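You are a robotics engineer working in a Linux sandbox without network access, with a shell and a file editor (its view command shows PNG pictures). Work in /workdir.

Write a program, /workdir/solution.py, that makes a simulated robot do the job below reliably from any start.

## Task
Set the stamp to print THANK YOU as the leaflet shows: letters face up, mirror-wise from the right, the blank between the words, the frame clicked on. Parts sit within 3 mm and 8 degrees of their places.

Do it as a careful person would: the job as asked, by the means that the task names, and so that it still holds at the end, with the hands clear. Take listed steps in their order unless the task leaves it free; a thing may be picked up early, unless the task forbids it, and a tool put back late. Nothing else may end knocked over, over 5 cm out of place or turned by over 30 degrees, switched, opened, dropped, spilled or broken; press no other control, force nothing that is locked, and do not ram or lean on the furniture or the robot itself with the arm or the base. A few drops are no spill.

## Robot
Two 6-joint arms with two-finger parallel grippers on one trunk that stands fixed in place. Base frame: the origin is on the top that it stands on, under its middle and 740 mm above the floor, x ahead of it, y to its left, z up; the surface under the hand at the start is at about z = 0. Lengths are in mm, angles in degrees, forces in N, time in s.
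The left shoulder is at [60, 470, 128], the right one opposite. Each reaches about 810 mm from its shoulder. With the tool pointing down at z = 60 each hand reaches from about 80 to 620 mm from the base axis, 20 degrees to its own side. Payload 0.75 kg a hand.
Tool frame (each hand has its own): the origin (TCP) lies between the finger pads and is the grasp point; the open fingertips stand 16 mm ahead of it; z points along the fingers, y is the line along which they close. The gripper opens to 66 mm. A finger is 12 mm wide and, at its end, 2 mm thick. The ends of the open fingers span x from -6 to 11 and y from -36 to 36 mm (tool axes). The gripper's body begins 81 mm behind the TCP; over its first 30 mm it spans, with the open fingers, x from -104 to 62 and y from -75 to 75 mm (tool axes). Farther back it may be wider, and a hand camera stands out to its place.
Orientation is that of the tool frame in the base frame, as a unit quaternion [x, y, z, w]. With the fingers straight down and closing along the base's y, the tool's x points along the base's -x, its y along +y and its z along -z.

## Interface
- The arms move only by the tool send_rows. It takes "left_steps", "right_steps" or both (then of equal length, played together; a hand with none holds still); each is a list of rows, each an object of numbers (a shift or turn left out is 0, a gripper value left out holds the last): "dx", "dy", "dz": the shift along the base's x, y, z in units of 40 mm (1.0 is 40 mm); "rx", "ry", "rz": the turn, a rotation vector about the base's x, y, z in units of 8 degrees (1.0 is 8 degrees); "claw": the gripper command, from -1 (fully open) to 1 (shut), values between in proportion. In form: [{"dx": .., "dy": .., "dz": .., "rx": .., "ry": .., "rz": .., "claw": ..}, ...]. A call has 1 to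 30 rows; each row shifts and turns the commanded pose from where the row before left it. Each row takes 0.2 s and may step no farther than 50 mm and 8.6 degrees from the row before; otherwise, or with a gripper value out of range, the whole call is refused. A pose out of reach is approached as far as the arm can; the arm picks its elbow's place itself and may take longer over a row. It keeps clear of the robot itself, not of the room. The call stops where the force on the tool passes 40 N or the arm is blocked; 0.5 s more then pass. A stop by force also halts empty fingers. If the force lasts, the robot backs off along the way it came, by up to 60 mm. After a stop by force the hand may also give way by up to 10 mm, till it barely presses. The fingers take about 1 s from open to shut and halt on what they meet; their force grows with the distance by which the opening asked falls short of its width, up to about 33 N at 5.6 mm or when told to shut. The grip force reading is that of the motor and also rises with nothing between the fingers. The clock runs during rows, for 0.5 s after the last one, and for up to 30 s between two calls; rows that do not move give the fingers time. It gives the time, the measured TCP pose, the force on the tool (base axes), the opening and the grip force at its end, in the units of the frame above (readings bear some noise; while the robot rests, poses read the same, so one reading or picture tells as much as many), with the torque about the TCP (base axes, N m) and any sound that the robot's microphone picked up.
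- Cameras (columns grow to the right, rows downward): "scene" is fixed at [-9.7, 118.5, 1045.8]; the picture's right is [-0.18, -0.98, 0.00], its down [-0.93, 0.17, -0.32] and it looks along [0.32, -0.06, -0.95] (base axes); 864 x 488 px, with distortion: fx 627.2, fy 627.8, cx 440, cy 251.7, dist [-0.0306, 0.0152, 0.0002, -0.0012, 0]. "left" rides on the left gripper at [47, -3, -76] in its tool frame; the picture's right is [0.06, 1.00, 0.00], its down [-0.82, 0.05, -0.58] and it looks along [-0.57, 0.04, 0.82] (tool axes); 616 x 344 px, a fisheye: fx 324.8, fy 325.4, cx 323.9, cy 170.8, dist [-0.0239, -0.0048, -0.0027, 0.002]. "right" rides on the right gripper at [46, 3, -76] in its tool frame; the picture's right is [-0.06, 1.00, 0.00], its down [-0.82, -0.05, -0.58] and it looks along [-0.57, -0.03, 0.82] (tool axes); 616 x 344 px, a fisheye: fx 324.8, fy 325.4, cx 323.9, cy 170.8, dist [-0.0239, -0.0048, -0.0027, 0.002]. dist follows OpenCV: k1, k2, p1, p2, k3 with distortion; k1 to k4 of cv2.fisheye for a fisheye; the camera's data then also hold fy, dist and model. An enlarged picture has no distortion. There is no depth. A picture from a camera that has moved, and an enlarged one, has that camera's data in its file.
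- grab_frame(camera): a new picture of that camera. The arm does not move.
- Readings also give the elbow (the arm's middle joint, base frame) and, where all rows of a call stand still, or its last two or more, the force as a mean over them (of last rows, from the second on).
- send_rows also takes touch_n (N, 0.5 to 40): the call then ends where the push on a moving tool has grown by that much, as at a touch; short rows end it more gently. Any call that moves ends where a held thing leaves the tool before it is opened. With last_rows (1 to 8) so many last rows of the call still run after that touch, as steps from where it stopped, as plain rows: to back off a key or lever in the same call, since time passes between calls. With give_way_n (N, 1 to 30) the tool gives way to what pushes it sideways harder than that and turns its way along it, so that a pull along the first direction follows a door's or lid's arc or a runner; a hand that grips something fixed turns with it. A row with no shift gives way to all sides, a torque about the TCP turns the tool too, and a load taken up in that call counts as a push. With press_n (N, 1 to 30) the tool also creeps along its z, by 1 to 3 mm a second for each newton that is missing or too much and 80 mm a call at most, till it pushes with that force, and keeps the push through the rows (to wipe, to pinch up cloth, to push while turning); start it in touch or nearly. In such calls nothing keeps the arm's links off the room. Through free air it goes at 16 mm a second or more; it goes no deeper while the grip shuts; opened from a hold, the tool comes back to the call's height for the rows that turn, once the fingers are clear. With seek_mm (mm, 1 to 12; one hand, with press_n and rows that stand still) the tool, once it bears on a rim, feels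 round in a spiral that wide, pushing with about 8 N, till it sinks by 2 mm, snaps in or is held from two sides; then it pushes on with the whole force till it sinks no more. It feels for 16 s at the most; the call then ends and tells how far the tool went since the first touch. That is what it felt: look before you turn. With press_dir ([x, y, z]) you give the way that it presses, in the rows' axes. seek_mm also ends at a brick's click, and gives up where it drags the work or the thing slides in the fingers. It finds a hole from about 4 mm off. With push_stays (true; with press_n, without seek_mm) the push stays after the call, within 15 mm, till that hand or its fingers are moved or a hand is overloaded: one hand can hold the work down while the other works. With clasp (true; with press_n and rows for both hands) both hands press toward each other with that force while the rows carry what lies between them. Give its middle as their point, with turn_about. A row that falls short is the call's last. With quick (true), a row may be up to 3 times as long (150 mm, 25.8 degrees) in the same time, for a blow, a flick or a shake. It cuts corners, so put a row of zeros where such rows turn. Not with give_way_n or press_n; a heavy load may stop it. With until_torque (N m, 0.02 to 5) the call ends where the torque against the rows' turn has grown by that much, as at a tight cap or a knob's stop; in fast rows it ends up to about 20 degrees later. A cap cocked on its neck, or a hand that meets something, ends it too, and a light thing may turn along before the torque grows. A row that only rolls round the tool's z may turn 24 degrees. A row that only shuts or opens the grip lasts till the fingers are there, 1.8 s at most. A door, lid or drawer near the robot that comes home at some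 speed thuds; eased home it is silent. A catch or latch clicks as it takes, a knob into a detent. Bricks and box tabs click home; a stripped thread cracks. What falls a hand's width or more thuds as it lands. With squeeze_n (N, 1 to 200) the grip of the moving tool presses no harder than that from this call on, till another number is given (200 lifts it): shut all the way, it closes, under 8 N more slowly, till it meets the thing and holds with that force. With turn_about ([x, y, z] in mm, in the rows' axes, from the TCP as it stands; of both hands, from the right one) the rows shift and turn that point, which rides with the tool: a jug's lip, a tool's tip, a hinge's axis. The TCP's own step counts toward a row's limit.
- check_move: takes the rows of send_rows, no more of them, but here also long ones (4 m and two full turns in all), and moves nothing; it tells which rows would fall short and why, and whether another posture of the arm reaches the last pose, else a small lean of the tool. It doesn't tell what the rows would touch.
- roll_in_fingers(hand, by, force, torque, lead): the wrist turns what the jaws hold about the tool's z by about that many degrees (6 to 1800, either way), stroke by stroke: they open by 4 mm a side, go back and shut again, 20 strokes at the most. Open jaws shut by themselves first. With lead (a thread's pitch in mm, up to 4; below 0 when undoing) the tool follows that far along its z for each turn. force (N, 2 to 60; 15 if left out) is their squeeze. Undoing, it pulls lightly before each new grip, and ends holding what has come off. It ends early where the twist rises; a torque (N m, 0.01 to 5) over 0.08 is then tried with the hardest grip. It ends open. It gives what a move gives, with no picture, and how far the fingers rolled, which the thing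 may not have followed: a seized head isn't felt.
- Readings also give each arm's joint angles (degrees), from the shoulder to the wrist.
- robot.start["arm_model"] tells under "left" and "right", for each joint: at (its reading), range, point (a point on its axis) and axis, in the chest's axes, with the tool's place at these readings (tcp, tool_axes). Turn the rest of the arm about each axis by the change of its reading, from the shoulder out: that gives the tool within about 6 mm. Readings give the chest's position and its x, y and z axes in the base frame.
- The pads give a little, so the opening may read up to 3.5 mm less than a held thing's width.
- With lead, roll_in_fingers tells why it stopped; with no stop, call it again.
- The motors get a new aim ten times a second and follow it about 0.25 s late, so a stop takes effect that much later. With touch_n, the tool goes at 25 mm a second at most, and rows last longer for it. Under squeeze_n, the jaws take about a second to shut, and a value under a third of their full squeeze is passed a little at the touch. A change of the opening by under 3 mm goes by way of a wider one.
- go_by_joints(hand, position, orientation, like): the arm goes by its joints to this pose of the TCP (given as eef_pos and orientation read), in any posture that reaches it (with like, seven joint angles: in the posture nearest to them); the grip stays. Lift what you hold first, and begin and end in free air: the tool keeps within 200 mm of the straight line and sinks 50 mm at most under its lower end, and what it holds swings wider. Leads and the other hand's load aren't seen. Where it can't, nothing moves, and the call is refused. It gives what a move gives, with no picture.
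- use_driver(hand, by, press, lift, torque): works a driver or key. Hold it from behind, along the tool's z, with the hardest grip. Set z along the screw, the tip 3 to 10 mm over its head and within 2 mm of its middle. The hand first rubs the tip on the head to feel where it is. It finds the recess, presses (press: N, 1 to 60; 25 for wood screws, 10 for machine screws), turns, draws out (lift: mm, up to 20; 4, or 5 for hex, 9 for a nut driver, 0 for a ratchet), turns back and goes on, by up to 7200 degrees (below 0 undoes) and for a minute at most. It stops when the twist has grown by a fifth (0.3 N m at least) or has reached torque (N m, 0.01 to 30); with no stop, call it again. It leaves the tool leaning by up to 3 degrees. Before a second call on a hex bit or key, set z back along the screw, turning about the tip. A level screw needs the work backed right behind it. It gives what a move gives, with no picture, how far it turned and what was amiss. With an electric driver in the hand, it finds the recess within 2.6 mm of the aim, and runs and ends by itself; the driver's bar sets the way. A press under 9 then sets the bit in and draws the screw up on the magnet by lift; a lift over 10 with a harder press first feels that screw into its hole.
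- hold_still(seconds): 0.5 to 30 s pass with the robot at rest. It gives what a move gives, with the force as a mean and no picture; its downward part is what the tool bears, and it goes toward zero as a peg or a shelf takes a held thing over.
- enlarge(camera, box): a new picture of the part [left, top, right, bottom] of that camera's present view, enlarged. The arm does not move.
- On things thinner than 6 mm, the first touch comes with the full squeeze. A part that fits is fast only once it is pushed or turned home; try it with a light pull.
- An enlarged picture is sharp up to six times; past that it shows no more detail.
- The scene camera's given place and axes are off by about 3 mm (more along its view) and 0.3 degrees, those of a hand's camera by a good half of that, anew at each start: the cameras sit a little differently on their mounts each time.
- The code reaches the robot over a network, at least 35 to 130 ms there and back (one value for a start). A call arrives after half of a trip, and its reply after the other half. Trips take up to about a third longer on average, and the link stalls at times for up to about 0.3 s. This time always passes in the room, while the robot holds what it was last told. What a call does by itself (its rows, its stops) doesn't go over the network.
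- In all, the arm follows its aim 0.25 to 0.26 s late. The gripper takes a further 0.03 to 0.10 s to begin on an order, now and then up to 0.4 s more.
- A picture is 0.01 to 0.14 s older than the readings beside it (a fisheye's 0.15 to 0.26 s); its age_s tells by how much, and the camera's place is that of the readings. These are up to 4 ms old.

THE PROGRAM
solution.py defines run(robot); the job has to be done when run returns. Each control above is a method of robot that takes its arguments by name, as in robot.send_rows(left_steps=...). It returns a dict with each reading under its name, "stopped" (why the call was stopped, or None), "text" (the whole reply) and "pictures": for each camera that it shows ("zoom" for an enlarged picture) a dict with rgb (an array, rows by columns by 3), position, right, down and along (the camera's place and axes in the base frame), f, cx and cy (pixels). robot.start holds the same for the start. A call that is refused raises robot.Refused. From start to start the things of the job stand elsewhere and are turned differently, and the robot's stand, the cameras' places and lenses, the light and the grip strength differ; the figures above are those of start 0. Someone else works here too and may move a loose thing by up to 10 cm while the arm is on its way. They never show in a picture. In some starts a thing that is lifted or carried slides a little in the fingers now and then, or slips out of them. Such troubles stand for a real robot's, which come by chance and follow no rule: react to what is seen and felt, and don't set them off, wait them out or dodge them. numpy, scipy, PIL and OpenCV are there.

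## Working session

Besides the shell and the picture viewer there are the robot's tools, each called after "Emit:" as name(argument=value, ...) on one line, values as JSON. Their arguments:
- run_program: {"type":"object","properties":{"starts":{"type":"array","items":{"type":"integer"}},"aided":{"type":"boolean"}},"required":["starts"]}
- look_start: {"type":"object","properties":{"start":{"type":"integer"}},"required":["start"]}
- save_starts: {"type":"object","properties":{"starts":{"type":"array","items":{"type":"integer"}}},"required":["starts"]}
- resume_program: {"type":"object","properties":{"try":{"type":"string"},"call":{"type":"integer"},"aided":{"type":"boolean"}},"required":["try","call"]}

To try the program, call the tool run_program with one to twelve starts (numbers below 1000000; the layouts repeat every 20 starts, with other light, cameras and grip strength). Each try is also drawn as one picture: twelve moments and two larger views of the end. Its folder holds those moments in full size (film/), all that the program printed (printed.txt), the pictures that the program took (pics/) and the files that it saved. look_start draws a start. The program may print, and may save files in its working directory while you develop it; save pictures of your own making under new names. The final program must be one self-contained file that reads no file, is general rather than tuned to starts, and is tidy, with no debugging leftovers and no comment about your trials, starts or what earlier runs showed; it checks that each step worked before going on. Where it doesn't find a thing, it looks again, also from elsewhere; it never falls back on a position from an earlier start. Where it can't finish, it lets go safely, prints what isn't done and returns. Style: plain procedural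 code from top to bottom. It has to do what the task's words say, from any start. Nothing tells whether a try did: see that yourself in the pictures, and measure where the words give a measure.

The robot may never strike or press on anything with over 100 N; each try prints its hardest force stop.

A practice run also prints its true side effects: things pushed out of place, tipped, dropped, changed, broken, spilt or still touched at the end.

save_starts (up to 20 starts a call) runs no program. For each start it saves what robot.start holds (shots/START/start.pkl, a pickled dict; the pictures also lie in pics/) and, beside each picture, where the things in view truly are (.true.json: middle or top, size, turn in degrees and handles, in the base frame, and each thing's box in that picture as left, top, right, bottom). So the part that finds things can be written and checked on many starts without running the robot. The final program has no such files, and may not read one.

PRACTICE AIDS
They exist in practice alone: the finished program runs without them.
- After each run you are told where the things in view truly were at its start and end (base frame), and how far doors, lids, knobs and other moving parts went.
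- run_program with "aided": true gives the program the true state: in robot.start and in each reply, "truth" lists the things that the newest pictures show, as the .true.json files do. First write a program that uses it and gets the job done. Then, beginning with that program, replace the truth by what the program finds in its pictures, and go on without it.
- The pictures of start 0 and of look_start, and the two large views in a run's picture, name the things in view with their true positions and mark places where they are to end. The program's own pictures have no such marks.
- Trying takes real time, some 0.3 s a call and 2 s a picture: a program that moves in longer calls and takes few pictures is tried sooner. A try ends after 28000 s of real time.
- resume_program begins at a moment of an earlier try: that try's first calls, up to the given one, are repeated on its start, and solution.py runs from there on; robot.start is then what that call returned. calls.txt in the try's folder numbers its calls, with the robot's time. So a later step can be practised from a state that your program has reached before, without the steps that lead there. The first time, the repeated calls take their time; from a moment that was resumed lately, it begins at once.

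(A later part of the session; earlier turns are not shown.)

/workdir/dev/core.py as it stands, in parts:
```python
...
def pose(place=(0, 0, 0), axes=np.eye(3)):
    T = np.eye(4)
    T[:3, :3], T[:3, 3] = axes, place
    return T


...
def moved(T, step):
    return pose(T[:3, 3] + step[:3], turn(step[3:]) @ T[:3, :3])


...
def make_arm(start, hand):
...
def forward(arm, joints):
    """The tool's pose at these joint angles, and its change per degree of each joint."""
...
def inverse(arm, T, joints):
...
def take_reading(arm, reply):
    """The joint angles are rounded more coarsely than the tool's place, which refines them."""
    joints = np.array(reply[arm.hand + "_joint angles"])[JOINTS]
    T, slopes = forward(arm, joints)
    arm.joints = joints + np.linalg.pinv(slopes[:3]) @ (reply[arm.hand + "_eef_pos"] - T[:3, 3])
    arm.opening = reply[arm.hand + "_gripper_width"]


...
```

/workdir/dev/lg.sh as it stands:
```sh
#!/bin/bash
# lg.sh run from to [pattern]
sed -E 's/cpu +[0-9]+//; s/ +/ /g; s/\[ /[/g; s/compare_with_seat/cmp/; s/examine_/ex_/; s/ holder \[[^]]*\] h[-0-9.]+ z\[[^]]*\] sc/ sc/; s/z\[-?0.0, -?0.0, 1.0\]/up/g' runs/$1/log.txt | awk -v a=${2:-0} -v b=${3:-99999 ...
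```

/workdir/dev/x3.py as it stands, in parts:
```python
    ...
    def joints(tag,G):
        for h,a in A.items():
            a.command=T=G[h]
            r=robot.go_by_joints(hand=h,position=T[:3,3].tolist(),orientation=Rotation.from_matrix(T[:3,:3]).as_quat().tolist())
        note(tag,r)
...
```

View /workdir/v/a.png

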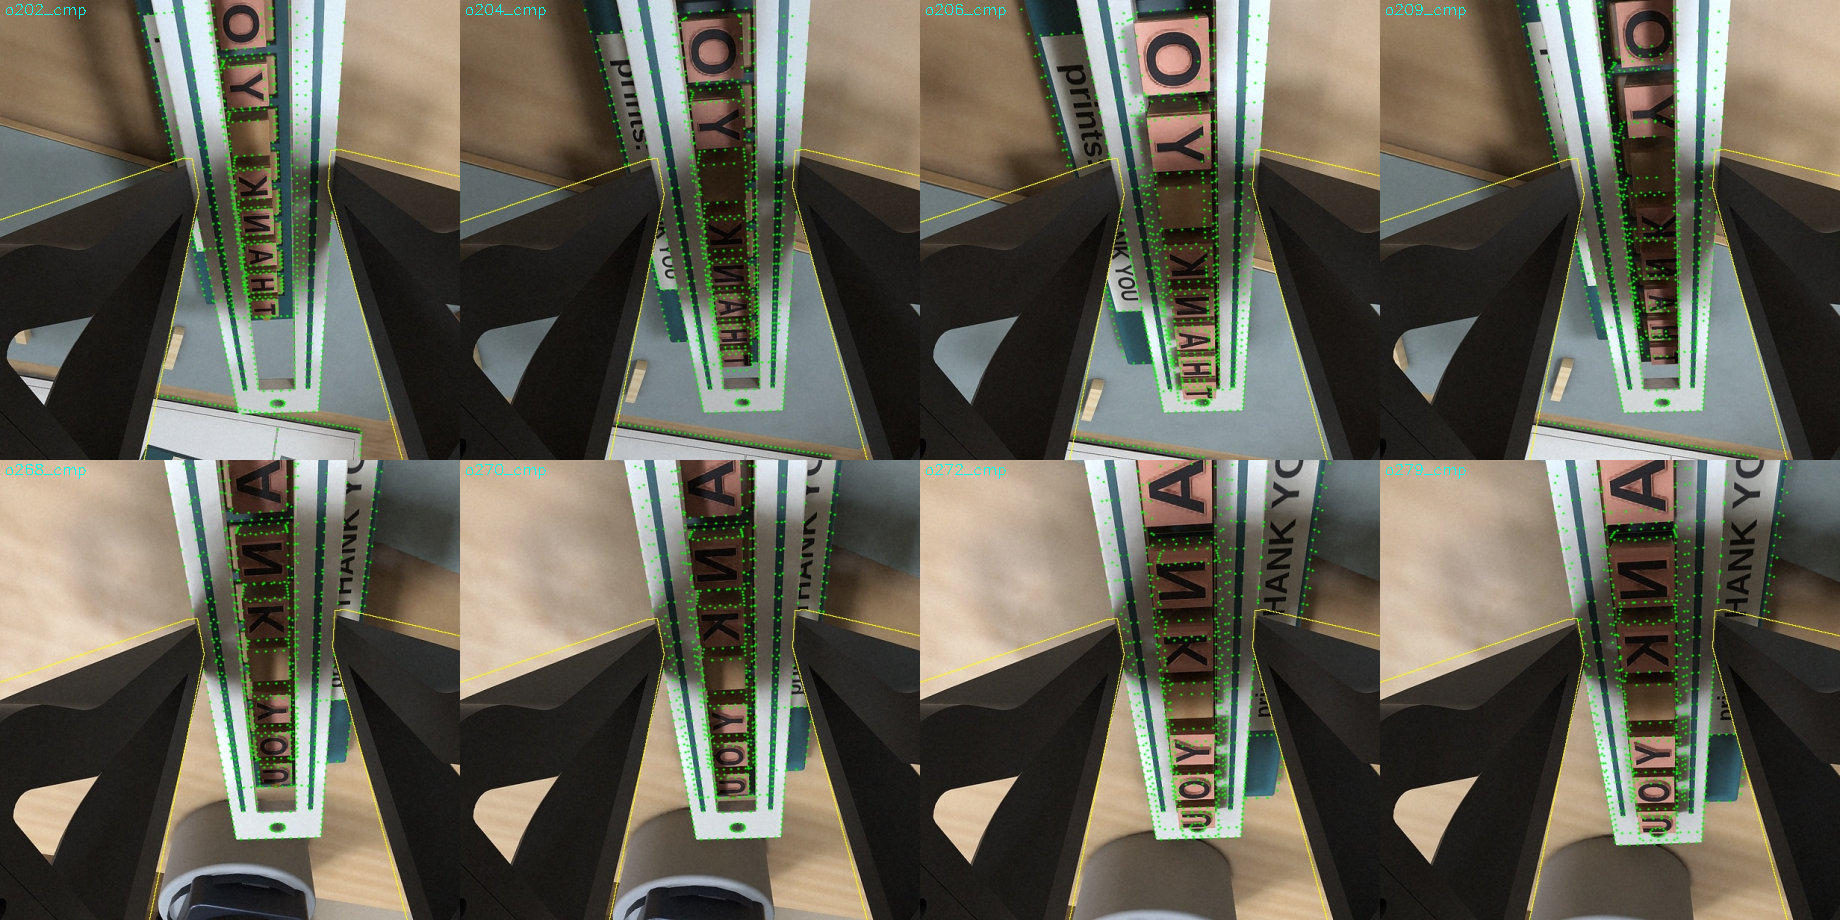

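```bash
cd /workdir; head -20 runs/010_start6/log.txt | cut -c20-140; dev/lg.sh 010_start6 20 175 'MISHAP|STOPPED|confirm|None|search|inspect|grasp False|insert False|cmp' | head -60
```

```text
 2] survey 
45] holder [290.3 -27.4  33.6] h-89.8 z[0.01, 0.0, 1.0]
45] frame frame [388.9 -30.8  15.8] h-90.0 z[-0.0, 0.01, 1.0] cl0.00 sc0.00
45] leaflet [493.8  86.9  -0. ] h-93.6 z[-0.86, 0.05, 0.5]
45] board [340.4  28.1   9. ] h90.3 z[0.0, 0.0, 1.0]
45]    E [ 275.9 -287.1    9. ] h-85.3 z[0.0, 0.0, 1.0] cl0.84 sc0.90
45]    H [122.4  81.6   0. ] h176.2 z[0.0, -0.0, 1.0] cl1.00 sc0.91
45]    K [ 339.3 -197.4    9. ] h109.6 z[0.0, 0.0, 1.0] cl0.72 sc0.91
45]    N [448.6  96.7   9. ] h15.1 z[0.0, 0.0, 1.0] cl1.00 sc0.91
45]    S [273.3 233.7   9. ] h-97.6 z[0.0, 0.0, 1.0] cl1.00 sc0.93
45]    L [ 340.5 -236.4    9. ] h93.1 z[0.0, 0.0, 1.0] cl0.85 sc0.94
45]    T [160.8 -60.    0. ] h-11.5 z[0.0, -0.0, 1.0] cl1.00 sc0.94
45]    Y [150.9  -7.8   0. ] h-155.9 z[0.0, 0.0, 1.0] cl1.00 sc0.94
45]    A [ 452.1 -189.5    9. ] h-117.0 z[-0.0, 0.0, 1.0] cl0.83 sc0.95
45]    O [ 318.  -306.6    9. ] h150.7 z[0.0, -0.0, 1.0] cl0.81 sc0.96
45]    U [110.6 -11.5   0. ] h-146.8 z[0.0, 0.0, 1.0] cl1.00 sc0.97
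45] = survey 
45] calibrate_arm left
45] = calibrate_arm bias [-0.1 -0.4 -0.2  2.2 -0.6  1.6] mount [ 47.7  -2.9 -78.7]
45] calibrate_arm right
[33 72.6s ] = cmp err [2. -1.1 38.8 -0.1 0. -0.1] held [-1.2 -0.3 -1.9 0.4 0.1 0. ] sc [0.87, 0.87, 0.51]
[35 74.6s ] = cmp err [-0.8 1.3 14.8 -0.1 -0.3 -0. ] held [-1.2 -0.2 -2.1 0.3 0. 0.1] sc [0.81, 0.87, 0.87]
[37 76.0s ] = cmp err [0.3 0.5 12. -0.3 -0.8 -0. ] held [-1.2 -0.2 -2.1 0.3 0. 0.1] sc [0.81, 0.85, 0.85]
[39 78.1s ] = cmp err [-1.5 -0.6 1.9 -1.9 0.3 -0.3] held [-0.6 -1. -2.5 1.8 0.8 0.4] sc [0.84, 0.85, 0.85]
[42 81.1s ] = confirm_seat [-1.4 -0.3 1.1 0.1 0. -0. ] seated (0,) sc [0.79, 0.79, 0.86]
[50 99.7s ] = cmp err [-5. 3.8 26.8 -1.4 1.2 -0.1] held [0.1 0.1 -2.9 0.2 -0.1 -0.1] sc [0.73, 0.73, 0.57]
[52 101.5s ] = cmp err [4.8 -0.6 21.3 0.5 -0.1 -0.4] held [0. 0.1 -2.9 0.2 -0.2 0. ] sc [0.83, 0.7, 0.71]
[54 103.0s ] = cmp err [-2.3 -0.5 9.4 0.4 1.7 0.1] held [0.6 0.1 -3.3 0.2 0.7 0.1] sc [0.84, 0.82, 0.82]
[56 105.1s ] = cmp err [-3.2 0.6 1.3 0.7 2.3 0.2] held [2.7 0.3 -6.3 -0. 1.3 0.1] sc [0.64, 0.61, 0.61]
[59 107.9s ] = cmp err [4.3 -0.4 11.3 -0.3 -2.1 0.4] held [0. 0.1 -2.8 0. -0.2 0. ] sc [0.85, 0.83, 0.83]
[62 110.2s ] = cmp err [2.6 -1.3 14.9 0.1 -0.1 -0.1] held [0. 0.1 -2.7 0.1 -0.1 0. ] sc [0.83, 0.83, 0.83]
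[64 111.7s ] = cmp err [0.8 -1.2 11.5 0.3 0.6 -0.1] held [0. 0.1 -2.8 -0. -0.2 -0.1] sc [0.85, 0.83, 0.83]
[66 113.8s ] = cmp err [2.9 -0.4 10.8 0.9 0.4 -0.5] held [0. 0.1 -2.8 0. -0.2 0. ] sc [0.82, 0.66, 0.66]
[69 116.4s ] = cmp err [2.4 0.9 16.1 0.3 -0.7 -0. ] held [0. 0.1 -2.9 -0. -0.2 -0.1] sc [0.84, 0.84, 0.84]
[71 117.9s ] = cmp err [-2.1 0.2 4.7 -0.2 1.5 -0.3] held [0.6 0.2 -3.5 0. 0.4 0.3] sc [0.85, 0.8, 0.8]
[73 120.0s ] = cmp err [1.3 0.3 -0.4 -0.5 0.5 -0.1] held [0.5 0.2 -3.4 -0.1 0.2 0.3] sc [0.84, 0.63, 0.63]
[76 123.0s ] = confirm_seat [-1.1 0.4 -0. 0.1 -0.5 0. ] seated (0, 1) sc [0.86, 0.86, 0.93]
[84 139.1s ] = cmp err [5.6 -4.9 35.2 0.2 -0.7 -0.1] held [-0.2 -0.1 -0.2 0. 0.4 0.1] sc [0.89, 0.89, 0.59]
[86 141.4s ] = cmp err [0.9 2. 14.6 0.1 -0.2 -0.4] held [-0.2 -0.1 -0.4 0.1 0.3 0.3] sc [0.87, 0.83, 0.83]
[88 143.1s ] = cmp err [-1.2 1.1 11.5 -0.4 0.3 -0.1] held [-0.2 -0.1 -0.4 0. 0.3 0.2] sc [0.86, 0.83, 0.83]
[90 145.3s ] = cmp err [-1.8 -0.5 1.8 -2.1 1. -1.1] held [0.5 -0.9 -0.8 1.6 1.1 1. ] sc [0.85, 0.8, 0.8]
[93 148.3s ] = confirm_seat [-1.4 0.3 0.9 0.1 0.1 -0. ] seated (0, 1, 2) sc [0.8, 0.81, 0.89]
[101 164.6s ] = cmp err [1. 4.1 40.1 -1. -0. 0.5] held [4.2 -0.2 1.9 0.5 0.7 -0.4] sc [0.9, 0.9, 0.58]
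[103 166.8s ] = cmp err [4.2 1.9 15.5 0.7 -0.4 -0.4] held [4.2 -0.2 1.8 0.6 0.6 -0.3] sc [0.87, 0.86, 0.86]
[105 168.3s ] = cmp err [0.8 0.3 11.9 0.2 0.9 0.1] held [4.2 -0.1 1.8 0.6 0.7 -0.4] sc [0.9, 0.82, 0.82]
[107 170.4s ] = cmp err [4.7 1.3 11.8 0.2 1.8 -0. ] held [5. -0.2 1.3 0.6 2.7 -0.3] sc [0.9, 0.86, 0.86]
[110 173.0s ] = cmp err [3.7 -1.4 11.8 0.2 0.1 -0.1] held [5.1 -0.1 1.2 0.5 2.6 -0.2] sc [0.9, 0.8, 0.8]
[113 175.5s ] = cmp err [4.2 0.5 15.4 -0.1 -0.2 -0.2] held [5. -0.1 1.2 0.5 2.6 -0.3] sc [0.9, 0.86, 0.86]
[115 177.0s ] = cmp err [-1.8 -0.4 6.5 -0.6 2.4 0.3] held [5.3 -0.1 1.1 0.5 3.2 -0.3] sc [0.89, 0.79, 0.79]
[117 179.1s ] = cmp err [-1.7 0.3 1.1 -0.4 2. 0.2] held [5.6 -0.1 0.7 0.4 3.5 -0.2] sc [0.9, 0.8, 0.8]
[120 182.1s ] = confirm_seat [-1.4 0.4 0.3 0.1 -0.3 0.1] seated (0, 1, 2, 3) sc [0.87, 0.87, 0.9]
[128 200.8s ] = cmp err [0.9 -2.4 32.6 -0.2 0. -0.4] held [-1.6 -0.1 0.1 0. 0.4 0.3] sc [0.85, 0.85, 0.68]
[130 203.1s ] = cmp err [1.8 -0.9 15.2 0.5 -0.4 -0.4] held [-1.6 -0.1 -0. 0. 0.4 0.4] sc [0.79, 0.79, 0.8]
[132 204.7s ] = cmp err [1.5 -0.3 11.9 0.6 0.1 -0.2] held [-1.7 -0.1 -0.1 -0.1 0.2 0.3] sc [0.81, 0.8, 0.8]
[134 207.0s ] = cmp err [0.4 0.6 2.1 1. 0.8 -0.1] held [-2. -0.2 0.1 0.2 -0.2 0.3] sc [0.8, 0.78, 0.78]
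[137 210.0s ] = confirm_seat [0.6 0.4 0.7 0.2 0.7 0. ] seated (0, 1, 2, 3, 4) sc [0.85, 0.85, 0.92]
[137 210.0s ] search_further [array([460. , 341.7, 0. ])]
[140 215.9s ] = search_further 
[140 215.9s ] search_further [array([340. , -68.3, 0. ])]
[142 221.2s ] = search_further 
[142 221.2s ] inspect None [379.7 -249.8 9. ] h32.0 up cl0.00 sc0.97
[145 233.9s ] = ex_block None bias [0.6 -0.7 1.7 -0.4 -3. 0.3]
[145 233.9s ] inspect None [366.5 -230.8 21.4] h-146.3 z[-0.54, 0.82, -0.19] cl0.00 sc0.96
[147 237.6s ] inspect None [486.4 -402.5 0. ] h32.5 up cl0.00 sc0.94
[149 240.9s ] = ex_block None bias [0.6 -0.8 1.7 -0.4 -3. 0.5]
[149 240.9s ] search_further [array([460. , -68.3, 0. ])]
[151 245.2s ] = search_further 
[151 245.2s ] inspect None [539.7 -197.8 12.4] h-120.0 z[-0.85, 0.49, -0.19] cl0.00 sc0.90
[153 253.5s ] = ex_block None bias [0.6 -0.8 1.7 -0.4 -3. 0.5]
[153 253.5s ] inspect None [377.8 -95. 41.6] h-178.5 z[0.3, 0.33, -0.89] cl0.00 sc0.78
[156 261.7s ] = ex_block None [382.7 -85.1 23.7] h-179.1 z[-0.02, 0.92, 0.39] cl0.00 sc0.73 bias [-0.3 -0.6 0.7 2.4 -1.2 1.2]
[156 261.7s ] move_on None [382.7 -85.1 23.7] h-179.1 z[-0.02, 0.92, 0.39] cl0.00 sc0.73
[158 271.6s ] search_further [array([100. , 341.7, 0. ])]
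[160 276.5s ] = search_further 
[160 276.5s ] inspect None [241.4 351. 12.4] h125.4 z[0.8, 0.57, -0.19] cl0.00 sc0.72
[163 289.0s ] = ex_block None bias [-0.3 -0.6 0.7 2.4 -1.2 1.2]
[163 289.0s ] inspect None [227.1 340.9 12.4] h125.5 z[0.8, 0.57, -0.19] cl0.00 sc0.71
[165 291.2s ] = ex_block None bias [-0.3 -0.6 0.7 2.4 -1.2 1.2]
[165 291.2s ] search_further [array([340. , 68.3, 0. ])]
[167 294.5s ] = search_further 
```

```bash
cd /workdir; head -20 runs/010_start3/log.txt | cut -c20-140; dev/lg.sh 010_start3 20 330 | grep -v -E 'survey|recover|holder \[|frame frame' | head -100
```

```text
 2] survey 
50] holder [240.9  36.2  36. ] h169.7 z[-0.0, -0.0, 1.0]
50] frame frame [400.4 -46.2  18.2] h-90.3 z[-0.01, 0.01, 1.0] cl0.00 sc0.00
50] leaflet [507.6 -30.8   0. ] h-92.2 z[-0.87, 0.03, 0.5]
50] board [346.6 -36.9   9. ] h90.3 z[0.0, 0.0, 1.0]
50]    None [ 384.4 -297.5    9. ] h136.7 z[0.0, 0.0, 1.0] cl0.00 sc0.78
50]    None [ 346.6 -246.6    9. ] h91.5 z[0.0, 0.0, 1.0] cl0.00 sc0.84
50]    None [ 281.7 -297.1    9. ] h97.4 z[-0.0, -0.0, 1.0] cl0.00 sc0.85
50]    None [413.8  93.1   9. ] h42.7 z[-0.0, -0.0, 1.0] cl0.00 sc0.85
50]    K [455.6  -4.6   9. ] h-51.8 z[0.0, 0.0, 1.0] cl0.42 sc0.85
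50]    O [ 199.4 -220.8   12.4] h-92.7 z[-0.98, 0.05, -0.19] cl0.46 sc0.87
50]    S [278.8 221.8   9. ] h-98.2 z[-0.0, -0.0, 1.0] cl0.59 sc0.89
50]    H [192.1 -49.3  16. ] h-19.6 z[-0.72, 0.7, 0.0] cl1.00 sc0.90
50]    None [ 380.5 -227.5    9. ] h3.3 z[0.0, 0.0, 1.0] cl0.00 sc0.92
50]    None [377.8 237.7   9. ] h61.7 z[0.0, 0.0, 1.0] cl0.00 sc0.93
50]    U [ 229.  -137.4    9. ] h-124.7 z[-0.0, -0.0, 1.0] cl0.37 sc0.93
50]    Y [169.2 168.5   0. ] h-127.2 z[-0.0, -0.0, 1.0] cl0.90 sc0.96
50] = survey 
50] calibrate_arm left
50] = calibrate_arm bias [ 0.5  0.3 -0.1 -2.7 -0.3  2.3] mount [ 45.4  -3.1 -76.1]
[20 65.2s ] = calibrate_arm bias [1.5 0. -0.1 -2.9 -0.1 -3.1] mount [48.2 2. -76.2]
[20 65.2s ] inspect None [384.4 -297.5 9. ] h136.7 up cl0.00 sc0.78
[22 68.7s ] = ex_block T [378.2 -291.3 9.3] h-44.1 z[0.0, -0.01, 1.0] cl1.00 sc0.98 bias [3.1 0.4 0. -5.6 0. -1.1]
[22 68.7s ] move_on T [378.2 -291.3 9.3] h-44.1 z[0.0, -0.01, 1.0] cl1.00 sc0.98
[22 68.7s ] = plan_move right cost 11 seat True grip [3. 0. 31.5] h180.0 z[0.0, 0.0, -1.0] tool [380.4 -293.8 40.7] h135.9 z[-0.0, 0.01, -1.0] -> [163.9 50.2 57.4] h-10.3 z[0.0, 0.0, -1.0]
[24 72.1s ] = ex_block T [378.5 -292.6 9.3] h-43.9 z[0.01, -0.0, 1.0] cl1.00 sc0.95 bias [3.4 0.4 0. -5.9 -0.2 -0.7]
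[27 77.1s ] = grasp True open 13.9 tool [380.7 -294. 39.8] h135.9 z[-0.01, 0.0, -1.0]
[30 85.5s ] = cmp err [4.8 1.1 27.6 2. 0.6 -1. ] held [0.9 -0.1 -0.6 -0.2 -0.1 0.1] sc [0.78, 0.78, 0.47]
[32 87.3s ] = cmp err [1.4 0.6 11. 0.5 0.9 -0.1] held [0.9 -0. -1.1 -0.3 -0.3 -0. ] sc [0.87, 0.64, 0.65]
[34 89.3s ] = cmp err [-1.5 0.7 3.9 -0. -0.7 0.1] held [2. -0.1 -1.8 -0.3 1.2 -0.2] sc [0.87, 0.69, 0.69]
[36 92.1s ] = insert True
[37 92.1s ] = confirm_seat [-0.7 0.5 1.4 0.1 -2.5 -0.3] seated (0,) sc [0.64, 0.64, 0.95]
[37 92.1s ] move_on H [192.1 -49.3 16. ] h-19.6 z[-0.72, 0.7, 0.0] cl1.00 sc0.90
[37 92.1s ] = plan_move left cost 102 seat False grip [10.6 0. 23.7] h180.0 z[-0.87, 0.0, -0.5] tool [175.2 -32.8 26.6] h135.8 z[0.36, -0.35, -0.87] -> [324.1 146.7 36.6] h-120.0 z[-0.35, -0
[40 107.7s ] = ex_block None bias [0.5 0.3 -0.1 -2.7 -0.3 2.3]
[40 107.7s ] MISHAP a block has moved
[51 113.7s ] None [281.6 -297. 9. ] h97.9 up cl0.00 sc0.86
[51 113.7s ] None [346.6 -246.7 9. ] h91.3 up cl0.00 sc0.86
[51 113.7s ] None [380.5 -227.5 9. ] h3.2 up cl0.00 sc0.92
[51 113.7s ] None [377.8 237.7 9. ] h61.7 up cl0.00 sc0.93
[51 113.7s ] move_on H [192.1 -49.3 16. ] h-21.9 z[-0.72, 0.7, 0.0] cl1.00 sc0.90
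[51 113.7s ] = plan_move left cost 131 seat False grip [10.6 0. 23.7] h180.0 z[-0.87, 0.0, -0.5] tool [175.2 -32.8 26.6] h135.8 z[0.36, -0.35, -0.87] -> [328.8 138.7 36.6] h180.0 z[-0.69, 0.
[53 199.3s ] = ex_block None bias [0.5 0.3 -0.1 -2.7 -0.3 2.3]
[53 199.3s ] MISHAP a block has moved
[64 205.4s ] None [281.7 -297. 9. ] h97.9 up cl0.00 sc0.86
[64 205.4s ] None [346.6 -246.7 9. ] h91.5 up cl0.00 sc0.86
[64 205.4s ] None [380.5 -227.5 9. ] h3.3 up cl0.00 sc0.92
[64 205.4s ] None [377.8 237.7 9. ] h61.7 up cl0.00 sc0.93
[64 205.4s ] move_on H [192.1 -49.3 16. ] h-20.8 z[-0.72, 0.7, 0.0] cl1.00 sc0.89
[64 205.4s ] = plan_move right cost 140 seat False grip [10.6 0. 23.7] h180.0 z[-0.87, 0.0, -0.5] tool [175.2 -32.8 26.6] h135.8 z[0.36, -0.35, -0.87] -> [142.6 -77.4 27.6] h60.0 z[0.35, 0.6
[64 205.4s ] MISHAP a pose is out of reach
[75 290.4s ] None [476.2 -202.4 18.4] h-130.5 z[-0.2, 0.55, 0.81] cl0.00 sc0.87
[75 290.4s ] None [281.7 -297.1 9. ] h97.9 up cl0.00 sc0.85
[75 290.4s ] None [346.6 -246.7 9. ] h91.3 up cl0.00 sc0.86
[75 290.4s ] None [380.5 -227.5 9. ] h3.2 up cl0.00 sc0.92
[75 290.4s ] None [377.8 237.7 9. ] h61.6 up cl0.00 sc0.93
[75 290.4s ] move_on H [192.1 -49.3 16. ] h-17.7 z[-0.72, 0.7, 0.0] cl1.00 sc0.89
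[75 290.4s ] = plan_move left cost 147 seat False grip [7.6 -0. 28.8] h-0.0 z[-0.87, 0.0, -0.5] tool [171.4 -29.2 23.6] h-44.3 z[0.36, -0.35, -0.87] -> [254.9 136.2 40.8] h-30.0 z[-0.6, 0.35
[78 384.2s ] = ex_block None [201.7 -63.1 7.6] h3.5 z[-0.7, 0.72, 0.01] cl0.00 sc0.75 bias [0.9 0.8 -0.3 -3.4 0.1 1.7]
[78 384.2s ] inspect None [476.2 -202.4 18.4] h-130.5 z[-0.2, 0.55, 0.81] cl0.00 sc0.87
[82 396.2s ] = ex_block None bias [3.4 0.4 0. -5.9 -0.2 -0.7]
[82 396.2s ] inspect None [281.7 -297.1 9. ] h97.9 up cl0.00 sc0.85
[84 399.4s ] = ex_block E [278.3 -295.3 9.6] h-82.7 up cl1.00 sc1.01 bias [3.3 0.6 -0.1 -6.3 -0.2 -0.8]
[84 399.4s ] inspect None [346.6 -246.7 9. ] h91.3 up cl0.00 sc0.86
[86 401.4s ] = ex_block L [342.7 -244.8 9.8] h95.3 z[-0.01, -0.0, 1.0] cl1.00 sc0.98 bias [3. 1. -0.3 -6.4 0. -1. ]
[86 401.4s ] inspect None [380.5 -227.5 9. ] h3.2 up cl0.00 sc0.92
[88 403.6s ] = ex_block A [378.2 -226. 8.3] h-176.4 up cl1.00 sc0.98 bias [2.8 0.9 -0.4 -6.5 0. -1.2]
[88 403.6s ] inspect None [377.8 237.7 9. ] h61.6 up cl0.00 sc0.93
[91 409.3s ] = ex_block blank [376.7 240.1 9.3] h60.7 up cl1.00 sc0.80 bias [0.9 1.2 -0.9 -3.1 0.2 1.6]
[91 409.3s ] inspect N [413.8 93.1 9. ] h-137.4 up cl0.25 sc0.85
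[93 411.5s ] = ex_block N [412.4 94.7 8.7] h-138.5 up cl1.00 sc0.93 bias [0.9 1.3 -1.1 -3. 0.2 1.6]
[93 411.5s ] inspect U [229. -137.4 9. ] h-124.7 up cl0.39 sc0.93
[96 418.2s ] = ex_block U [224.3 -134.7 11. ] h-124.5 z[-0.01, -0.0, 1.0] cl1.00 sc0.92 bias [2.8 0.9 -0.4 -6.5 0. -1.2]
[96 418.2s ] inspect K [455.6 -4.6 9. ] h-51.8 up cl0.42 sc0.85
[98 421.5s ] = ex_block K [445.9 0.6 8.6] h-51.2 z[-0.0, -0.01, 1.0] cl1.00 sc0.91 bias [2.8 0.9 -0.4 -6.6 0.2 -1.3]
[98 421.5s ] inspect O [199.5 -220.9 12.4] h-92.7 z[-0.98, 0.05, -0.19] cl0.52 sc0.88
[100 425.8s ] = ex_block O [192.3 -217.4 14.8] h-91.5 z[-0.99, 0.03, -0.17] cl1.00 sc0.87 bias [2.8 1. -0.1 -6.7 0.4 -1.8]
[100 425.8s ] inspect T [155. -5.7 0. ] h-146.6 up cl0.65 sc0.72
[102 428.8s ] = ex_block None bias [2.8 1. -0.1 -6.7 0.4 -1.8]
[102 428.8s ] inspect S [278.8 221.8 9. ] h-98.1 up cl0.68 sc0.89
[105 437.0s ] = ex_block S [277.9 222.8 10.4] h-99.7 up cl1.00 sc0.91 bias [0.9 1.4 -0.9 -3.1 0. 1.6]
[105 437.0s ] move_on None [201.7 -63.1 7.6] h3.5 z[-0.7, 0.72, 0.01] cl0.00 sc0.75
[105 437.0s ] = plan_move right cost 72 seat False grip [11.1 -0. 30.8] h-0.0 z[-0.87, 0.0, -0.5] tool [180.3 -41. 18.9] h-45.6 z[0.34, -0.36, -0.87] -> [147.2 -77.1 34.6] h-90.0 z[0.0, 0.69
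[108 446.8s ] = ex_block None [197.8 -65.1 6.3] h-113.2 z[-0.74, 0.67, 0.0] cl0.00 sc0.80 bias [2.6 0.9 -0.1 -7. 0.6 -2.5]
[108 446.8s ] move_on None [197.8 -65.1 6.3] h-113.2 z[-0.74, 0.67, 0.0] cl0.00 sc0.80
[108 446.8s ] = plan_move right cost 84 seat False grip [14.1 0. 25.7] h180.0 z[-0.87, 0.0, -0.5] tool [178.7 -48.1 20.4] h137.6 z[0.37, -0.33, -0.87] -> [141.2 -79.8 30.5] h60.0 z[0.35, 0.6
[108 446.8s ] MISHAP a pose is out of reach
[119 454.5s ] None [197.8 -65.1 6.3] h-113.2 z[-0.74, 0.67, 0.0] cl0.00 sc0.80
[119 454.5s ] None [476.2 -202.4 18.4] h-130.5 z[-0.2, 0.55, 0.81] cl0.00 sc0.87
[119 454.5s ] move_on H [192.1 -49.3 16. ] h-22.5 z[-0.72, 0.7, 0.0] cl1.00 sc0.89
[119 454.5s ] = plan_move left cost 104 seat False grip [6.7 -0. 29.6] h-0.0 z[-0.81, 0.0, -0.59] tool [170.9 -28.6 22.7] h-44.2 z[0.42, -0.41, -0.81] -> [321.4 142.1 41.2] h60.0 z[-0.31, -0
[122 525.4s ] = ex_block H [198.9 -63.9 7.6] h-170.3 z[-0.71, 0.7, -0.01] cl1.00 sc0.77 bias [0.9 1.4 -0.8 -2.7 -0.2 2.3]
[122 525.4s ] move_on H [198.9 -63.9 7.6] h-170.3 z[-0.71, 0.7, -0.01] cl1.00 sc0.77
[122 525.4s ] = plan_move left cost 113 seat False grip [14.1 0. 25.7] h180.0 z[-0.87, 0.0, -0.5] tool [180.6 -45.9 21.5] h135.1 z[0.36, -0.35, -0.86] -> [325.5 149.2 39.5] h-120.0 z[-0.35, 
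[125 540.4s ] = ex_block H [198.9 -64.2 6.9] h153.4 z[-0.71, 0.71, 0.01] cl1.00 sc0.83 bias [0.9 1.4 -0.8 -3.2 -0.3 2.2]
[125 540.4s ] move_on H [198.9 -64.2 6.9] h153.4 z[-0.71, 0.71, 0.01] cl1.00 sc0.83
[125 540.4s ] = plan_move left cost 113 seat False grip [-14.1 0. 25.7] h-0.0 z[0.87, -0.0, -0.5] tool [180.9 -46.1 21.3] h135.1 z[0.34, -0.35, -0.87] -> [313.4 149.2 39.5] h-60.0 z[0.35, -0
[127 548.8s ] = ex_block H [199.6 -65. 7.2] h142.2 z[-0.7, 0.71, 0.01] cl1.00 sc0.79 bias [0.9 1.3 -0.7 -3.5 -0.5 2.2]
[130 553.5s ] = grasp True open 13.9 tool [180.9 -48.7 21.3] h135.3 z[0.34, -0.35, -0.87]
[130 553.5s ] set_down [319.4 138.7 9. ] h-60.0 up
[135 564.7s ] move_on H [319.4 138.7 9. ] h-60.0 up cl1.00 sc0.79
[135 564.7s ] = plan_move left cost 7 seat True grip [3. 0. 31.5] h180.0 z[0.0, 0.0, -1.0] tool [320.9 136.1 40.5] h120.0 z[0.0, 0.0, -1.0] -> [182.2 46. 57.3] h-9.8 z[0.0, 0.0, -1.0]
[137 570.9s ] = ex_block H [319.2 141.4 8.7] h120.3 z[-0.0, 0.01, 1.0] cl1.00 sc0.99 bias [1. 1.4 -1. -3.4 -0.2 2.4]
[137 570.9s ] move_on H [319.2 141.4 8.7] h120.3 z[-0.0, 0.01, 1.0] cl1.00 sc0.99
[137 570.9s ] = plan_move left cost 8 seat True grip [-3. 0. 31.5] h-0.0 z[0.0, 0.0, -1.0] tool [320.6 139. 40.2] h120.3 z[0.0, -0.01, -1.0] -> [188.1 45. 57.3] h170.2 z[0.0, 0.0, -1.0]
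[139 572.5s ] = ex_block H [318.7 142. 8.7] h120.4 up cl1.00 sc1.00 bias [1.1 1.5 -1.1 -3.5 0. 2.5]
[142 577.2s ] = grasp True open 13.9 tool [321.6 140.5 41. ] h120.8 z[0.01, -0.0, -1.0]
[144 580.5s ] = cmp err [-0.7 -3.7 39.8 -0.4 -0.1 0.9] held [-1.7 0.3 2. -0.3 0.4 0.5] sc [0.85, 0.85, 0.76]
[146 582.7s ] = cmp err [-4. -0.6 29. 0.8 -5.4 0.4] held [-1.6 0.7 1.7 -1.2 0.3 0.4] sc [0.82, 0.58, 0.8]
[148 584.1s ] = cmp err [-4.3 0.6 28.2 0.5 -4.7 -0. ] held [-1.5 1.1 -1.5 -2.4 -0.1 0.1] sc [0.79, 0.81, 0.81]
[151 586.8s ] = cmp err [0. 2.4 28.3 1.1 0.4 -0.2] held [-1.3 1.1 -2.8 -2.5 0.1 0.2] sc [0.82, 0.82, 0.82]
[153 588.3s ] = cmp err [-0.4 2.8 28.2 2.1 1.6 0.7] held [-1.4 1. -5.5 -2.5 -0.1 -0.2] sc [0.79, 0.83, 0.83]
[156 591.1s ] = cmp err [1.6 2.5 28. 2.5 0.7 -0.1] held [-1.6 0.5 -5.4 -1.1 -0.4 0.1] sc [0.82, 0.82, 0.82]
[157 592.5s ] STOPPED stopped in row 3 (left hand): the force on the tool passed its limit at 44 N (the readings are from after the stop); the commanded pose is now the measured one
[157 592.5s ] MISHAP stopped in row 3 (left hand): the force on the tool passed its limit at 44 N (the readings are from after the stop); the commanded pose is now the measured one
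[168 596.9s ] None [476.2 -202.4 18.4] h-130.5 z[-0.2, 0.55, 0.81] cl0.00 sc0.87
[168 596.9s ] set_aside 
[168 596.9s ] set_down [319.4 138.7 9. ] h0.0 up
[173 668.0s ] move_on H [319.4 138.7 9. ] h0.0 up cl1.00 sc1.00
[173 668.0s ] = plan_move left cost 7 seat True grip [-3. 0. 31.5] h-0.0 z[0.0, 0.0, -1.0] tool [316.4 138.7 40.5] h-0.0 z[0.0, 0.0, -1.0] -> [187.9 44.4 57.7] h170.2 z[0.0, 0.01, -1.0]
```

```bash
cd /workdir; cat > dev/f1.py <<'EOF'
from lib import *
import matplotlib; matplotlib.use('Agg')
EOF
python -c "import matplotlib; print(matplotlib.__version__)"; cat > dev/jd.py <<'EOF'
from lib import *
def load(run):
    st,log,states=pickle.load(open(f'/workdir/runs/{run}/log.pkl','rb')); return st,log,states
def jointdata(run):
    st,log,_=load(run); arms={h:make_arm(st,h) for h in ('left','right')}; out=[]
    for n,(name,kw,r) in enumerate(log):
        if name=='go_by_joints':
            a=arms[kw['hand']]; a.command=pose(kw['position'],Rotation.from_quat(kw['orientation']).as_matrix()); take_reading(a,r); a.cj=inverse(a,a.command,a.joints)
        elif name=='send_rows':
            h='left' if 'left_steps' in kw else 'right'; a=arms[h]; q0=a.joints.copy(); cs=[a.cj]
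            for row in kw[h+'_steps']:
                a.command=moved(a.command,np.array([row[k] for k in ("dx","dy","dz","rx","ry","rz")])*[40,40,40,8,8,8]); a.cj=inverse(a,a.command,a.cj); cs.append(a.cj)
            take_reading(a,r)
            out.append(Record(n=n+1,hand=h,q0=q0,q1=a.joints.copy(),cs=np.array(cs),t=r['time_s'],stop=r['stopped'],T=forward(a,a.joints)[0],J=forward(a,a.joints)[1],force=r[h+'_wrist_force'],open=a.opening,kw=kw))
            if r['stopped'] or 'press_n' in kw: a.command=forward(a,a.joints)[0]; a.cj=a.joints.copy()
    return out
if __name__=='__main__':
    np.set_printoptions(precision=2,suppress=True,linewidth=200)
    for d in jointdata(sys.argv[1]):
        if int(sys.argv[2])<=d.n<=int(sys.argv[3]):
            print(d.n,d.hand[0],len(d.cs)-1,'dq',(d.q1-d.q0)[:5],'dc',(d.cs[-1]-d.cs[0])[:5],'c-q',(d.cs[-1]-d.q1)[:5],'z',d.T[2,3].round(1))
EOF
cd dev; python jd.py 010_start6 48 136
```

```text
48 l 4 dq [ 0.    0.04  0.03  0.1  -0.15] dc [ 0. -0.  0.  0. -0.] c-q [ 0.4  -0.4  -0.05  0.25  0.21] z 27.5
49 l 19 dq [ -6.33  15.38 -38.09 -11.21  -8.49] dc [ -6.82  14.94 -38.44 -11.31  -9.29] c-q [-0.09 -0.84 -0.41  0.16 -0.6 ] z 76.1
51 l 4 dq [ 1.23  0.01  1.59 -0.69 -4.35] dc [ 1.53 -0.45  2.13 -0.77 -4.09] c-q [ 0.21 -1.3   0.13  0.09 -0.34] z 70.4
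53 l 3 dq [ 0.12  1.    0.15 -0.89  0.06] dc [-0.    1.83 -0.26 -0.89  0.4 ] c-q [ 0.08 -0.48 -0.28  0.09 -0.  ] z 58.5
55 l 6 dq [-0.07  0.93  0.45  0.48 -2.13] dc [ 0.    1.15  0.08  0.64 -2.03] c-q [ 0.15 -0.26 -0.65  0.25  0.1 ] z 48.6
57 l 2 dq [ 0.06 -0.41 -3.09 -0.78  4.11] dc [ 0.   -2.05 -4.01 -0.78  4.23] c-q [ 0.1  -1.9  -1.57  0.26  0.23] z 67.2
58 l 3 dq [-0.41 -0.48  2.99  3.   -4.52] dc [-0.68 -0.04  4.18  3.05 -5.09] c-q [-0.17 -1.46 -0.38  0.31 -0.35] z 60.2
60 l 1 dq [ 0.01  0.04 -2.07 -0.49  2.63] dc [ 0.   -0.28 -3.38 -0.77  3.15] c-q [-0.18 -1.78 -1.69  0.03  0.17] z 69.5
61 l 3 dq [ 0.45  0.6  -0.4  -1.51  0.64] dc [ 0.81  2.26 -0.29 -1.32  0.82] c-q [ 0.18 -0.12 -1.58  0.22  0.35] z 64.2
63 l 3 dq [ 0.07  0.36 -0.16 -0.58  0.41] dc [ 0.    0.57  0.52 -0.75  0.24] c-q [ 0.11  0.09 -0.89  0.05  0.18] z 60.7
65 l 6 dq [-0.04  0.47 -0.59 -0.01 -0.68] dc [-0.    1.08  0.23  0.   -1.66] c-q [ 0.15  0.69 -0.07  0.06 -0.8 ] z 60.2
67 l 1 dq [-0.01  0.07 -2.9  -0.5   3.31] dc [-0.   -2.27 -4.19 -0.4   3.98] c-q [ 0.16 -1.65 -1.36  0.17 -0.12] z 73.7
68 l 4 dq [-0.22 -0.09  2.08  1.1  -2.72] dc [-0.68 -0.01  3.52  1.6  -3.11] c-q [-0.3  -1.57  0.09  0.67 -0.51] z 65.2
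70 l 3 dq [-0.09  1.1  -0.07 -0.1   0.53] dc [ 0.    2.32 -1.16 -0.59  1.1 ] c-q [-0.21 -0.35 -1.    0.18  0.07] z 53.4
72 l 6 dq [-0.16  1.06 -0.83  0.81 -0.75] dc [-0.    1.07 -0.28  0.81 -1.33] c-q [-0.04 -0.34 -0.45  0.18 -0.51] z 48.6
74 l 2 dq [ 0.04 -0.    0.11  0.18 -0.59] dc [ 0. -0.  0.  0. -0.] c-q [-0.08 -0.33 -0.56  0.    0.08] z 48.7
75 l 4 dq [-0.95 -4.48  1.43  0.01  3.42] dc [-0.93 -6.26  2.32  0.11  2.73] c-q [-0.06 -2.12  0.33  0.11 -0.61] z 83.0
77 l 16 dq [-68.31 -64.32  47.84 -12.52  37.12] dc [-68.63 -62.47  45.96 -12.65  38.28] c-q [-0.38 -0.27 -1.55 -0.03  0.55] z 256.8
78 r 17 dq [ 40.21  53.96 -34.     0.53 -19.66] dc [ 41.36  53.52 -34.01   0.25 -19.44] c-q [ 0.47 -0.14 -1.43 -0.04  0.2 ] z 102.9
80 r 3 dq [ 0.02  3.11  2.27  0.01 -4.03] dc [-0.02  2.84  3.96 -0.24 -4.71] c-q [ 0.43 -0.41  0.26 -0.28 -0.48] z 65.2
81 r 4 dq [ 0.07  1.34  2.09 -0.41 -3.43] dc [ 0.06  1.34  2.13 -0.19 -3.64] c-q [ 0.41 -0.41  0.3  -0.06 -0.69] z 43.4
82 r 4 dq [ 0.01 -0.01  0.06  0.   -0.05] dc [ 0. -0.  0. -0. -0.] c-q [ 0.4  -0.4   0.24 -0.07 -0.64] z 43.2
83 r 12 dq [23.68 -9.79  6.12 -0.31  3.41] dc [23.48 -9.86  5.59 -0.25  3.98] c-q [ 0.2  -0.46 -0.29 -0.   -0.07] z 93.7
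85 r 5 dq [-0.68  2.61  0.03  0.61 -2.96] dc [-1.15  2.55  0.22  0.65 -3.18] c-q [-0.26 -0.53 -0.11  0.03 -0.29] z 72.6
87 r 3 dq [-0.1   0.32  0.09  0.7  -0.52] dc [ 0.    0.36  0.05  0.56 -0.28] c-q [-0.16 -0.49 -0.14 -0.11 -0.05] z 69.6
89 r 6 dq [ 0.01  0.82  0.74  0.11 -1.33] dc [ 0.    0.96  0.62  0.17 -1.24] c-q [-0.17 -0.35 -0.26 -0.04  0.05] z 59.4
91 r 2 dq [ 0.01  0.11  0.02 -0.19  0.01] dc [0. 0. 0. 0. 0.] c-q [-0.19 -0.47 -0.28  0.15  0.04] z 58.4
92 r 4 dq [-0.08 -1.93 -4.52  0.01  6.36] dc [-0.24 -3.68 -4.86 -0.31  6.25] c-q [-0.35 -2.22 -0.62 -0.17 -0.07] z 96.4
94 r 12 dq [-63.06 -50.52  26.43  -1.06  22.26] dc [-63.45 -48.88  25.51  -0.8   22.85] c-q [-0.73 -0.58 -1.54  0.09  0.52] z 266.9
95 l 13 dq [ 57.25  57.71 -38.84 -17.27 -25.22] dc [ 57.89  57.4  -38.32 -17.63 -25.89] c-q [ 0.26 -0.57 -1.03 -0.39 -0.12] z 93.2
97 l 3 dq [-1.29  3.98 -0.21 -1.63 -3.5 ] dc [-1.52  3.76  0.43 -1.8  -3.85] c-q [ 0.03 -0.79 -0.38 -0.56 -0.47] z 60.2
98 l 4 dq [-0.44  1.61  0.08 -0.58 -2.82] dc [-0.51  1.74  0.85 -0.51 -2.88] c-q [-0.05 -0.66  0.39 -0.49 -0.53] z 46.0
99 l 4 dq [ 0.02 -0.    0.03 -0.39 -0.07] dc [-0.  0. -0.  0.  0.] c-q [-0.06 -0.66  0.35 -0.1  -0.46] z 46.3
100 l 21 dq [ 12.6   -0.2  -10.32  28.7    1.48] dc [ 13.    -0.21 -10.55  28.99   1.49] c-q [ 0.34 -0.66  0.12  0.19 -0.45] z 95.8
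102 l 5 dq [ 0.92  0.58  3.88 -1.19 -5.61] dc [ 0.86  0.63  3.67 -1.27 -5.03] c-q [ 0.28 -0.62 -0.08  0.12  0.13] z 71.0
104 l 3 dq [ 0.01  0.4  -0.29 -0.13  1.11] dc [-0.    0.7  -0.61 -0.37  1.34] c-q [ 0.26 -0.32 -0.4  -0.12  0.36] z 67.6
106 l 6 dq [-0.03  0.25 -0.19  0.42 -1.01] dc [ 0.    0.98  0.48  0.58 -1.7 ] c-q [ 0.29  0.41  0.27  0.04 -0.33] z 67.3
108 l 1 dq [ 0.    0.07 -2.7  -0.2   3.41] dc [ 0.   -2.24 -3.99 -0.37  3.48] c-q [ 0.28 -1.9  -1.02 -0.14 -0.26] z 79.8
109 l 4 dq [-0.14 -1.6   5.8   1.49 -6.19] dc [-0.77 -1.69  6.85  2.25 -6.18] c-q [-0.35 -1.98  0.03  0.63 -0.25] z 67.1
111 l 1 dq [-0.12  0.08 -2.8  -0.41  3.1 ] dc [ 0.   -0.07 -3.72 -0.98  3.41] c-q [-0.23 -2.14 -0.88  0.05  0.06] z 80.2
112 l 4 dq [-0.2  -0.07  2.19  0.9  -2.62] dc [-0.16  0.02  3.6   1.23 -3.18] c-q [-0.19 -2.05  0.53  0.38 -0.5 ] z 70.5
114 l 3 dq [-0.    0.78 -0.03 -0.7   1.14] dc [ 0.    2.15 -0.8  -0.95  1.58] c-q [-0.19 -0.67 -0.24  0.13 -0.06] z 61.5
116 l 6 dq [-0.17  0.72 -0.1   0.51 -1.26] dc [ 0.    0.94 -0.02  0.71 -1.49] c-q [-0.02 -0.45 -0.16  0.33 -0.29] z 56.2
118 l 2 dq [ 0.01  0.04  0.06  0.2  -0.16] dc [-0.  0.  0. -0.  0.] c-q [-0.03 -0.49 -0.23  0.13 -0.13] z 55.7
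119 l 4 dq [-0.75 -3.91  0.05 -0.41  4.16] dc [-0.84 -5.84  0.84 -0.26  3.93] c-q [-0.13 -2.42  0.57  0.28 -0.36] z 90.6
121 l 15 dq [-67.27 -60.75  42.85 -10.09  34.17] dc [-67.54 -58.71  41.36 -10.36  34.77] c-q [-0.4  -0.37 -0.92  0.01  0.24] z 261.0
122 r 11 dq [ 49.35  37.02  -7.99   0.26 -28.06] dc [ 50.34  37.51  -7.87   0.24 -28.62] c-q [ 0.25 -0.09 -1.41  0.08 -0.05] z 106.2
124 r 3 dq [-0.64  3.75  3.46  0.08 -6.29] dc [-1.38  3.59  4.5  -0.   -6.22] c-q [-0.48 -0.25 -0.37  0.    0.02] z 63.9
125 r 4 dq [ 0.04  2.35  0.96  0.02 -3.25] dc [ 0.86  2.06  1.58 -0.15 -3.76] c-q [ 0.34 -0.54  0.25 -0.17 -0.49] z 43.2
126 r 4 dq [ 0.05 -0.    0.16 -0.02 -0.16] dc [ 0. -0.  0. -0.  0.] c-q [ 0.29 -0.53  0.09 -0.15 -0.33] z 42.5
127 r 28 dq [ 17.04  12.95 -31.33   0.22  18.11] dc [ 17.07  13.25 -31.97   0.36  18.53] c-q [ 0.32 -0.23 -0.54 -0.01  0.1 ] z 92.2
129 r 5 dq [-0.12  1.23  1.5  -0.21 -2.62] dc [-0.79  0.95  1.87 -0.25 -2.92] c-q [-0.35 -0.51 -0.17 -0.05 -0.21] z 74.0
131 r 3 dq [-0.05  0.04  0.62  0.02 -1.01] dc [-0.    0.03  0.66  0.19 -1.07] c-q [-0.31 -0.52 -0.12  0.12 -0.27] z 70.5
133 r 6 dq [ 0.03  0.51  1.13  0.01 -2.08] dc [ 0.    0.45  1.41  0.16 -2.16] c-q [-0.33 -0.59  0.16  0.27 -0.35] z 60.4
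135 r 2 dq [-0.03  0.04  0.04  0.19 -0.02] dc [ 0.  0. -0.  0.  0.] c-q [-0.3  -0.63  0.11  0.08 -0.33] z 59.9
136 r 4 dq [-0.18 -1.96 -3.87 -0.03  6.2 ] dc [-0.14 -3.03 -5.35  0.    6.65] c-q [-0.27 -1.69 -1.36  0.11  0.11] z 96.4Traceback (most recent call last):
  File "<string>", line 1, in <module>
    import matplotlib; print(matplotlib.__version__)
    ^^^^^^^^^^^^^^^^^
ModuleNotFoundError: No module named 'matplotlib'
```

```bash
cd /workdir/dev; cat > f2.py <<'EOF'
from jd import *
np.set_printoptions(precision=2,suppress=True,linewidth=200)
D={}
for run in ('010_start0','010_start1','010_start3','010_start6'):
    D[run]=jointdata(run)
pickle.dump(D,open('/tmp/jd.pkl','wb'))
for j in (0,1,2,3,4):
    X=[];Y=[];G=[]
    for run,ds in D.items():
        for d in ds:
            if d.stop or 'press_n' in d.kw: continue
            st=np.diff(d.cs,axis=0); mv=np.where(abs(st).max(1)>1e-3)[0]
            if len(mv)<2 or d.T[2,3]<66: continue
            last=st[mv[-1]]; prev=st[mv[-2]]; s=np.sign(last[j])
            run_=0
            for k in mv[::-1]:
                if st[k,j]*s>0: run_+=abs(st[k,j])
                else: break
            if run_<2.2 or abs(last[j])<.1: continue
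            reach=np.hypot(d.T[0,3]-60,abs(d.T[1,3]-(470 if d.hand=='left' else -470)))
            X.append(np.r_[s,np.clip(last,-3,3),reach/100-4]); Y.append((d.cs[-1]-d.q1)[j]); G.append(run+d.hand)
    X=np.array(X);Y=np.array(Y); gs=sorted(set(G)); H=np.array([[g==k for k in gs] for g in G],float)
    for name,A in (('base',np.c_[H,H*X[:,:1],X[:,-1]]),('own',np.c_[H,H*X[:,:1],X[:,-1],X[:,1+j]]),('all',np.c_[H,H*X[:,:1],X[:,-1],X[:,1:7]])):
        b=np.linalg.lstsq(A,Y,rcond=None)[0]; print(j,name,len(Y),'sd',(Y-A@b).std().round(2),'sag',b[:len(gs)].mean().round(2),'slack',b[len(gs):2*len(gs)],b[2*len(gs):])
EOF
python f2.py
```

```text
0 base 198 sd 9.34 sag -1.04 slack [3.57 2.06 1.94 3.45 9.1  3.07 3.72 3.01] [-2.83]
0 own 198 sd 9.33 sag -0.93 slack [3.07 1.56 1.35 3.   8.62 2.57 3.16 2.44] [-2.86  0.24]
0 all 198 sd 9.09 sag -1.09 slack [2.19 2.08 1.51 3.5  9.25 1.88 3.64 2.03] [-3.    0.1   1.28  1.13  2.03  0.27  0.16]
1 base 332 sd 8.13 sag -0.55 slack [-0.22  0.79  0.18  0.15  5.62  1.38  1.13  1.93] [-2.17]
1 own 332 sd 8.1 sag -0.72 slack [-1.42 -0.45 -1.05 -0.92  4.27 -0.23 -0.38  0.64] [-2.17  0.78]
1 all 332 sd 7.94 sag -0.45 slack [-1.46  0.56  0.27 -0.59  4.87  0.26 -0.22  0.63] [-2.79  1.08  0.31  0.01  0.99 -0.08 -0.39]
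2 base 337 sd 6.02 sag -0.15 slack [0.4  0.54 0.6  0.5  0.97 0.71 0.62 0.52] [-0.12]
2 own 337 sd 6.01 sag 0.01 slack [-0.69 -0.41 -0.37 -0.51 -0.09 -0.57 -0.36 -0.53] [-0.14  0.53]
2 all 337 sd 5.84 sag 0.23 slack [0.73 0.64 0.71 1.03 1.39 0.58 0.64 1.55] [-0.39  0.29 -1.07 -0.95 -0.6  -0.58  0.13]
3 base 116 sd 3.33 sag 0.04 slack [0.22 0.27 0.11 0.13 3.55 0.12 0.22 0.35] [0.01]
3 own 116 sd 3.28 sag 0.09 slack [1.27 0.98 0.32 0.56 4.42 0.93 0.72 1.41] [ 0.02 -0.68]
3 all 116 sd 3.14 sag 0.27 slack [1.56 1.49 0.74 0.66 4.72 0.62 0.34 1.25] [ 0.03  0.08 -0.35 -0.56 -0.82 -0.79 -0.08]
4 base 349 sd 8.1 sag -1.49 slack [1.52 0.42 1.47 0.61 6.62 1.14 1.57 1.16] [2.67]
4 own 349 sd 8.08 sag -1.68 slack [ 0.2  -0.74  0.57 -0.49  5.28  0.12  0.51 -0.13] [2.62 0.62]
4 all 349 sd 7.71 sag -2.11 slack [ 0.02 -0.7  -0.28 -0.69  4.28 -1.65 -0.16 -1.41] [ 3.62 -1.58  0.61  0.71 -1.38  1.08 -0.25]
```

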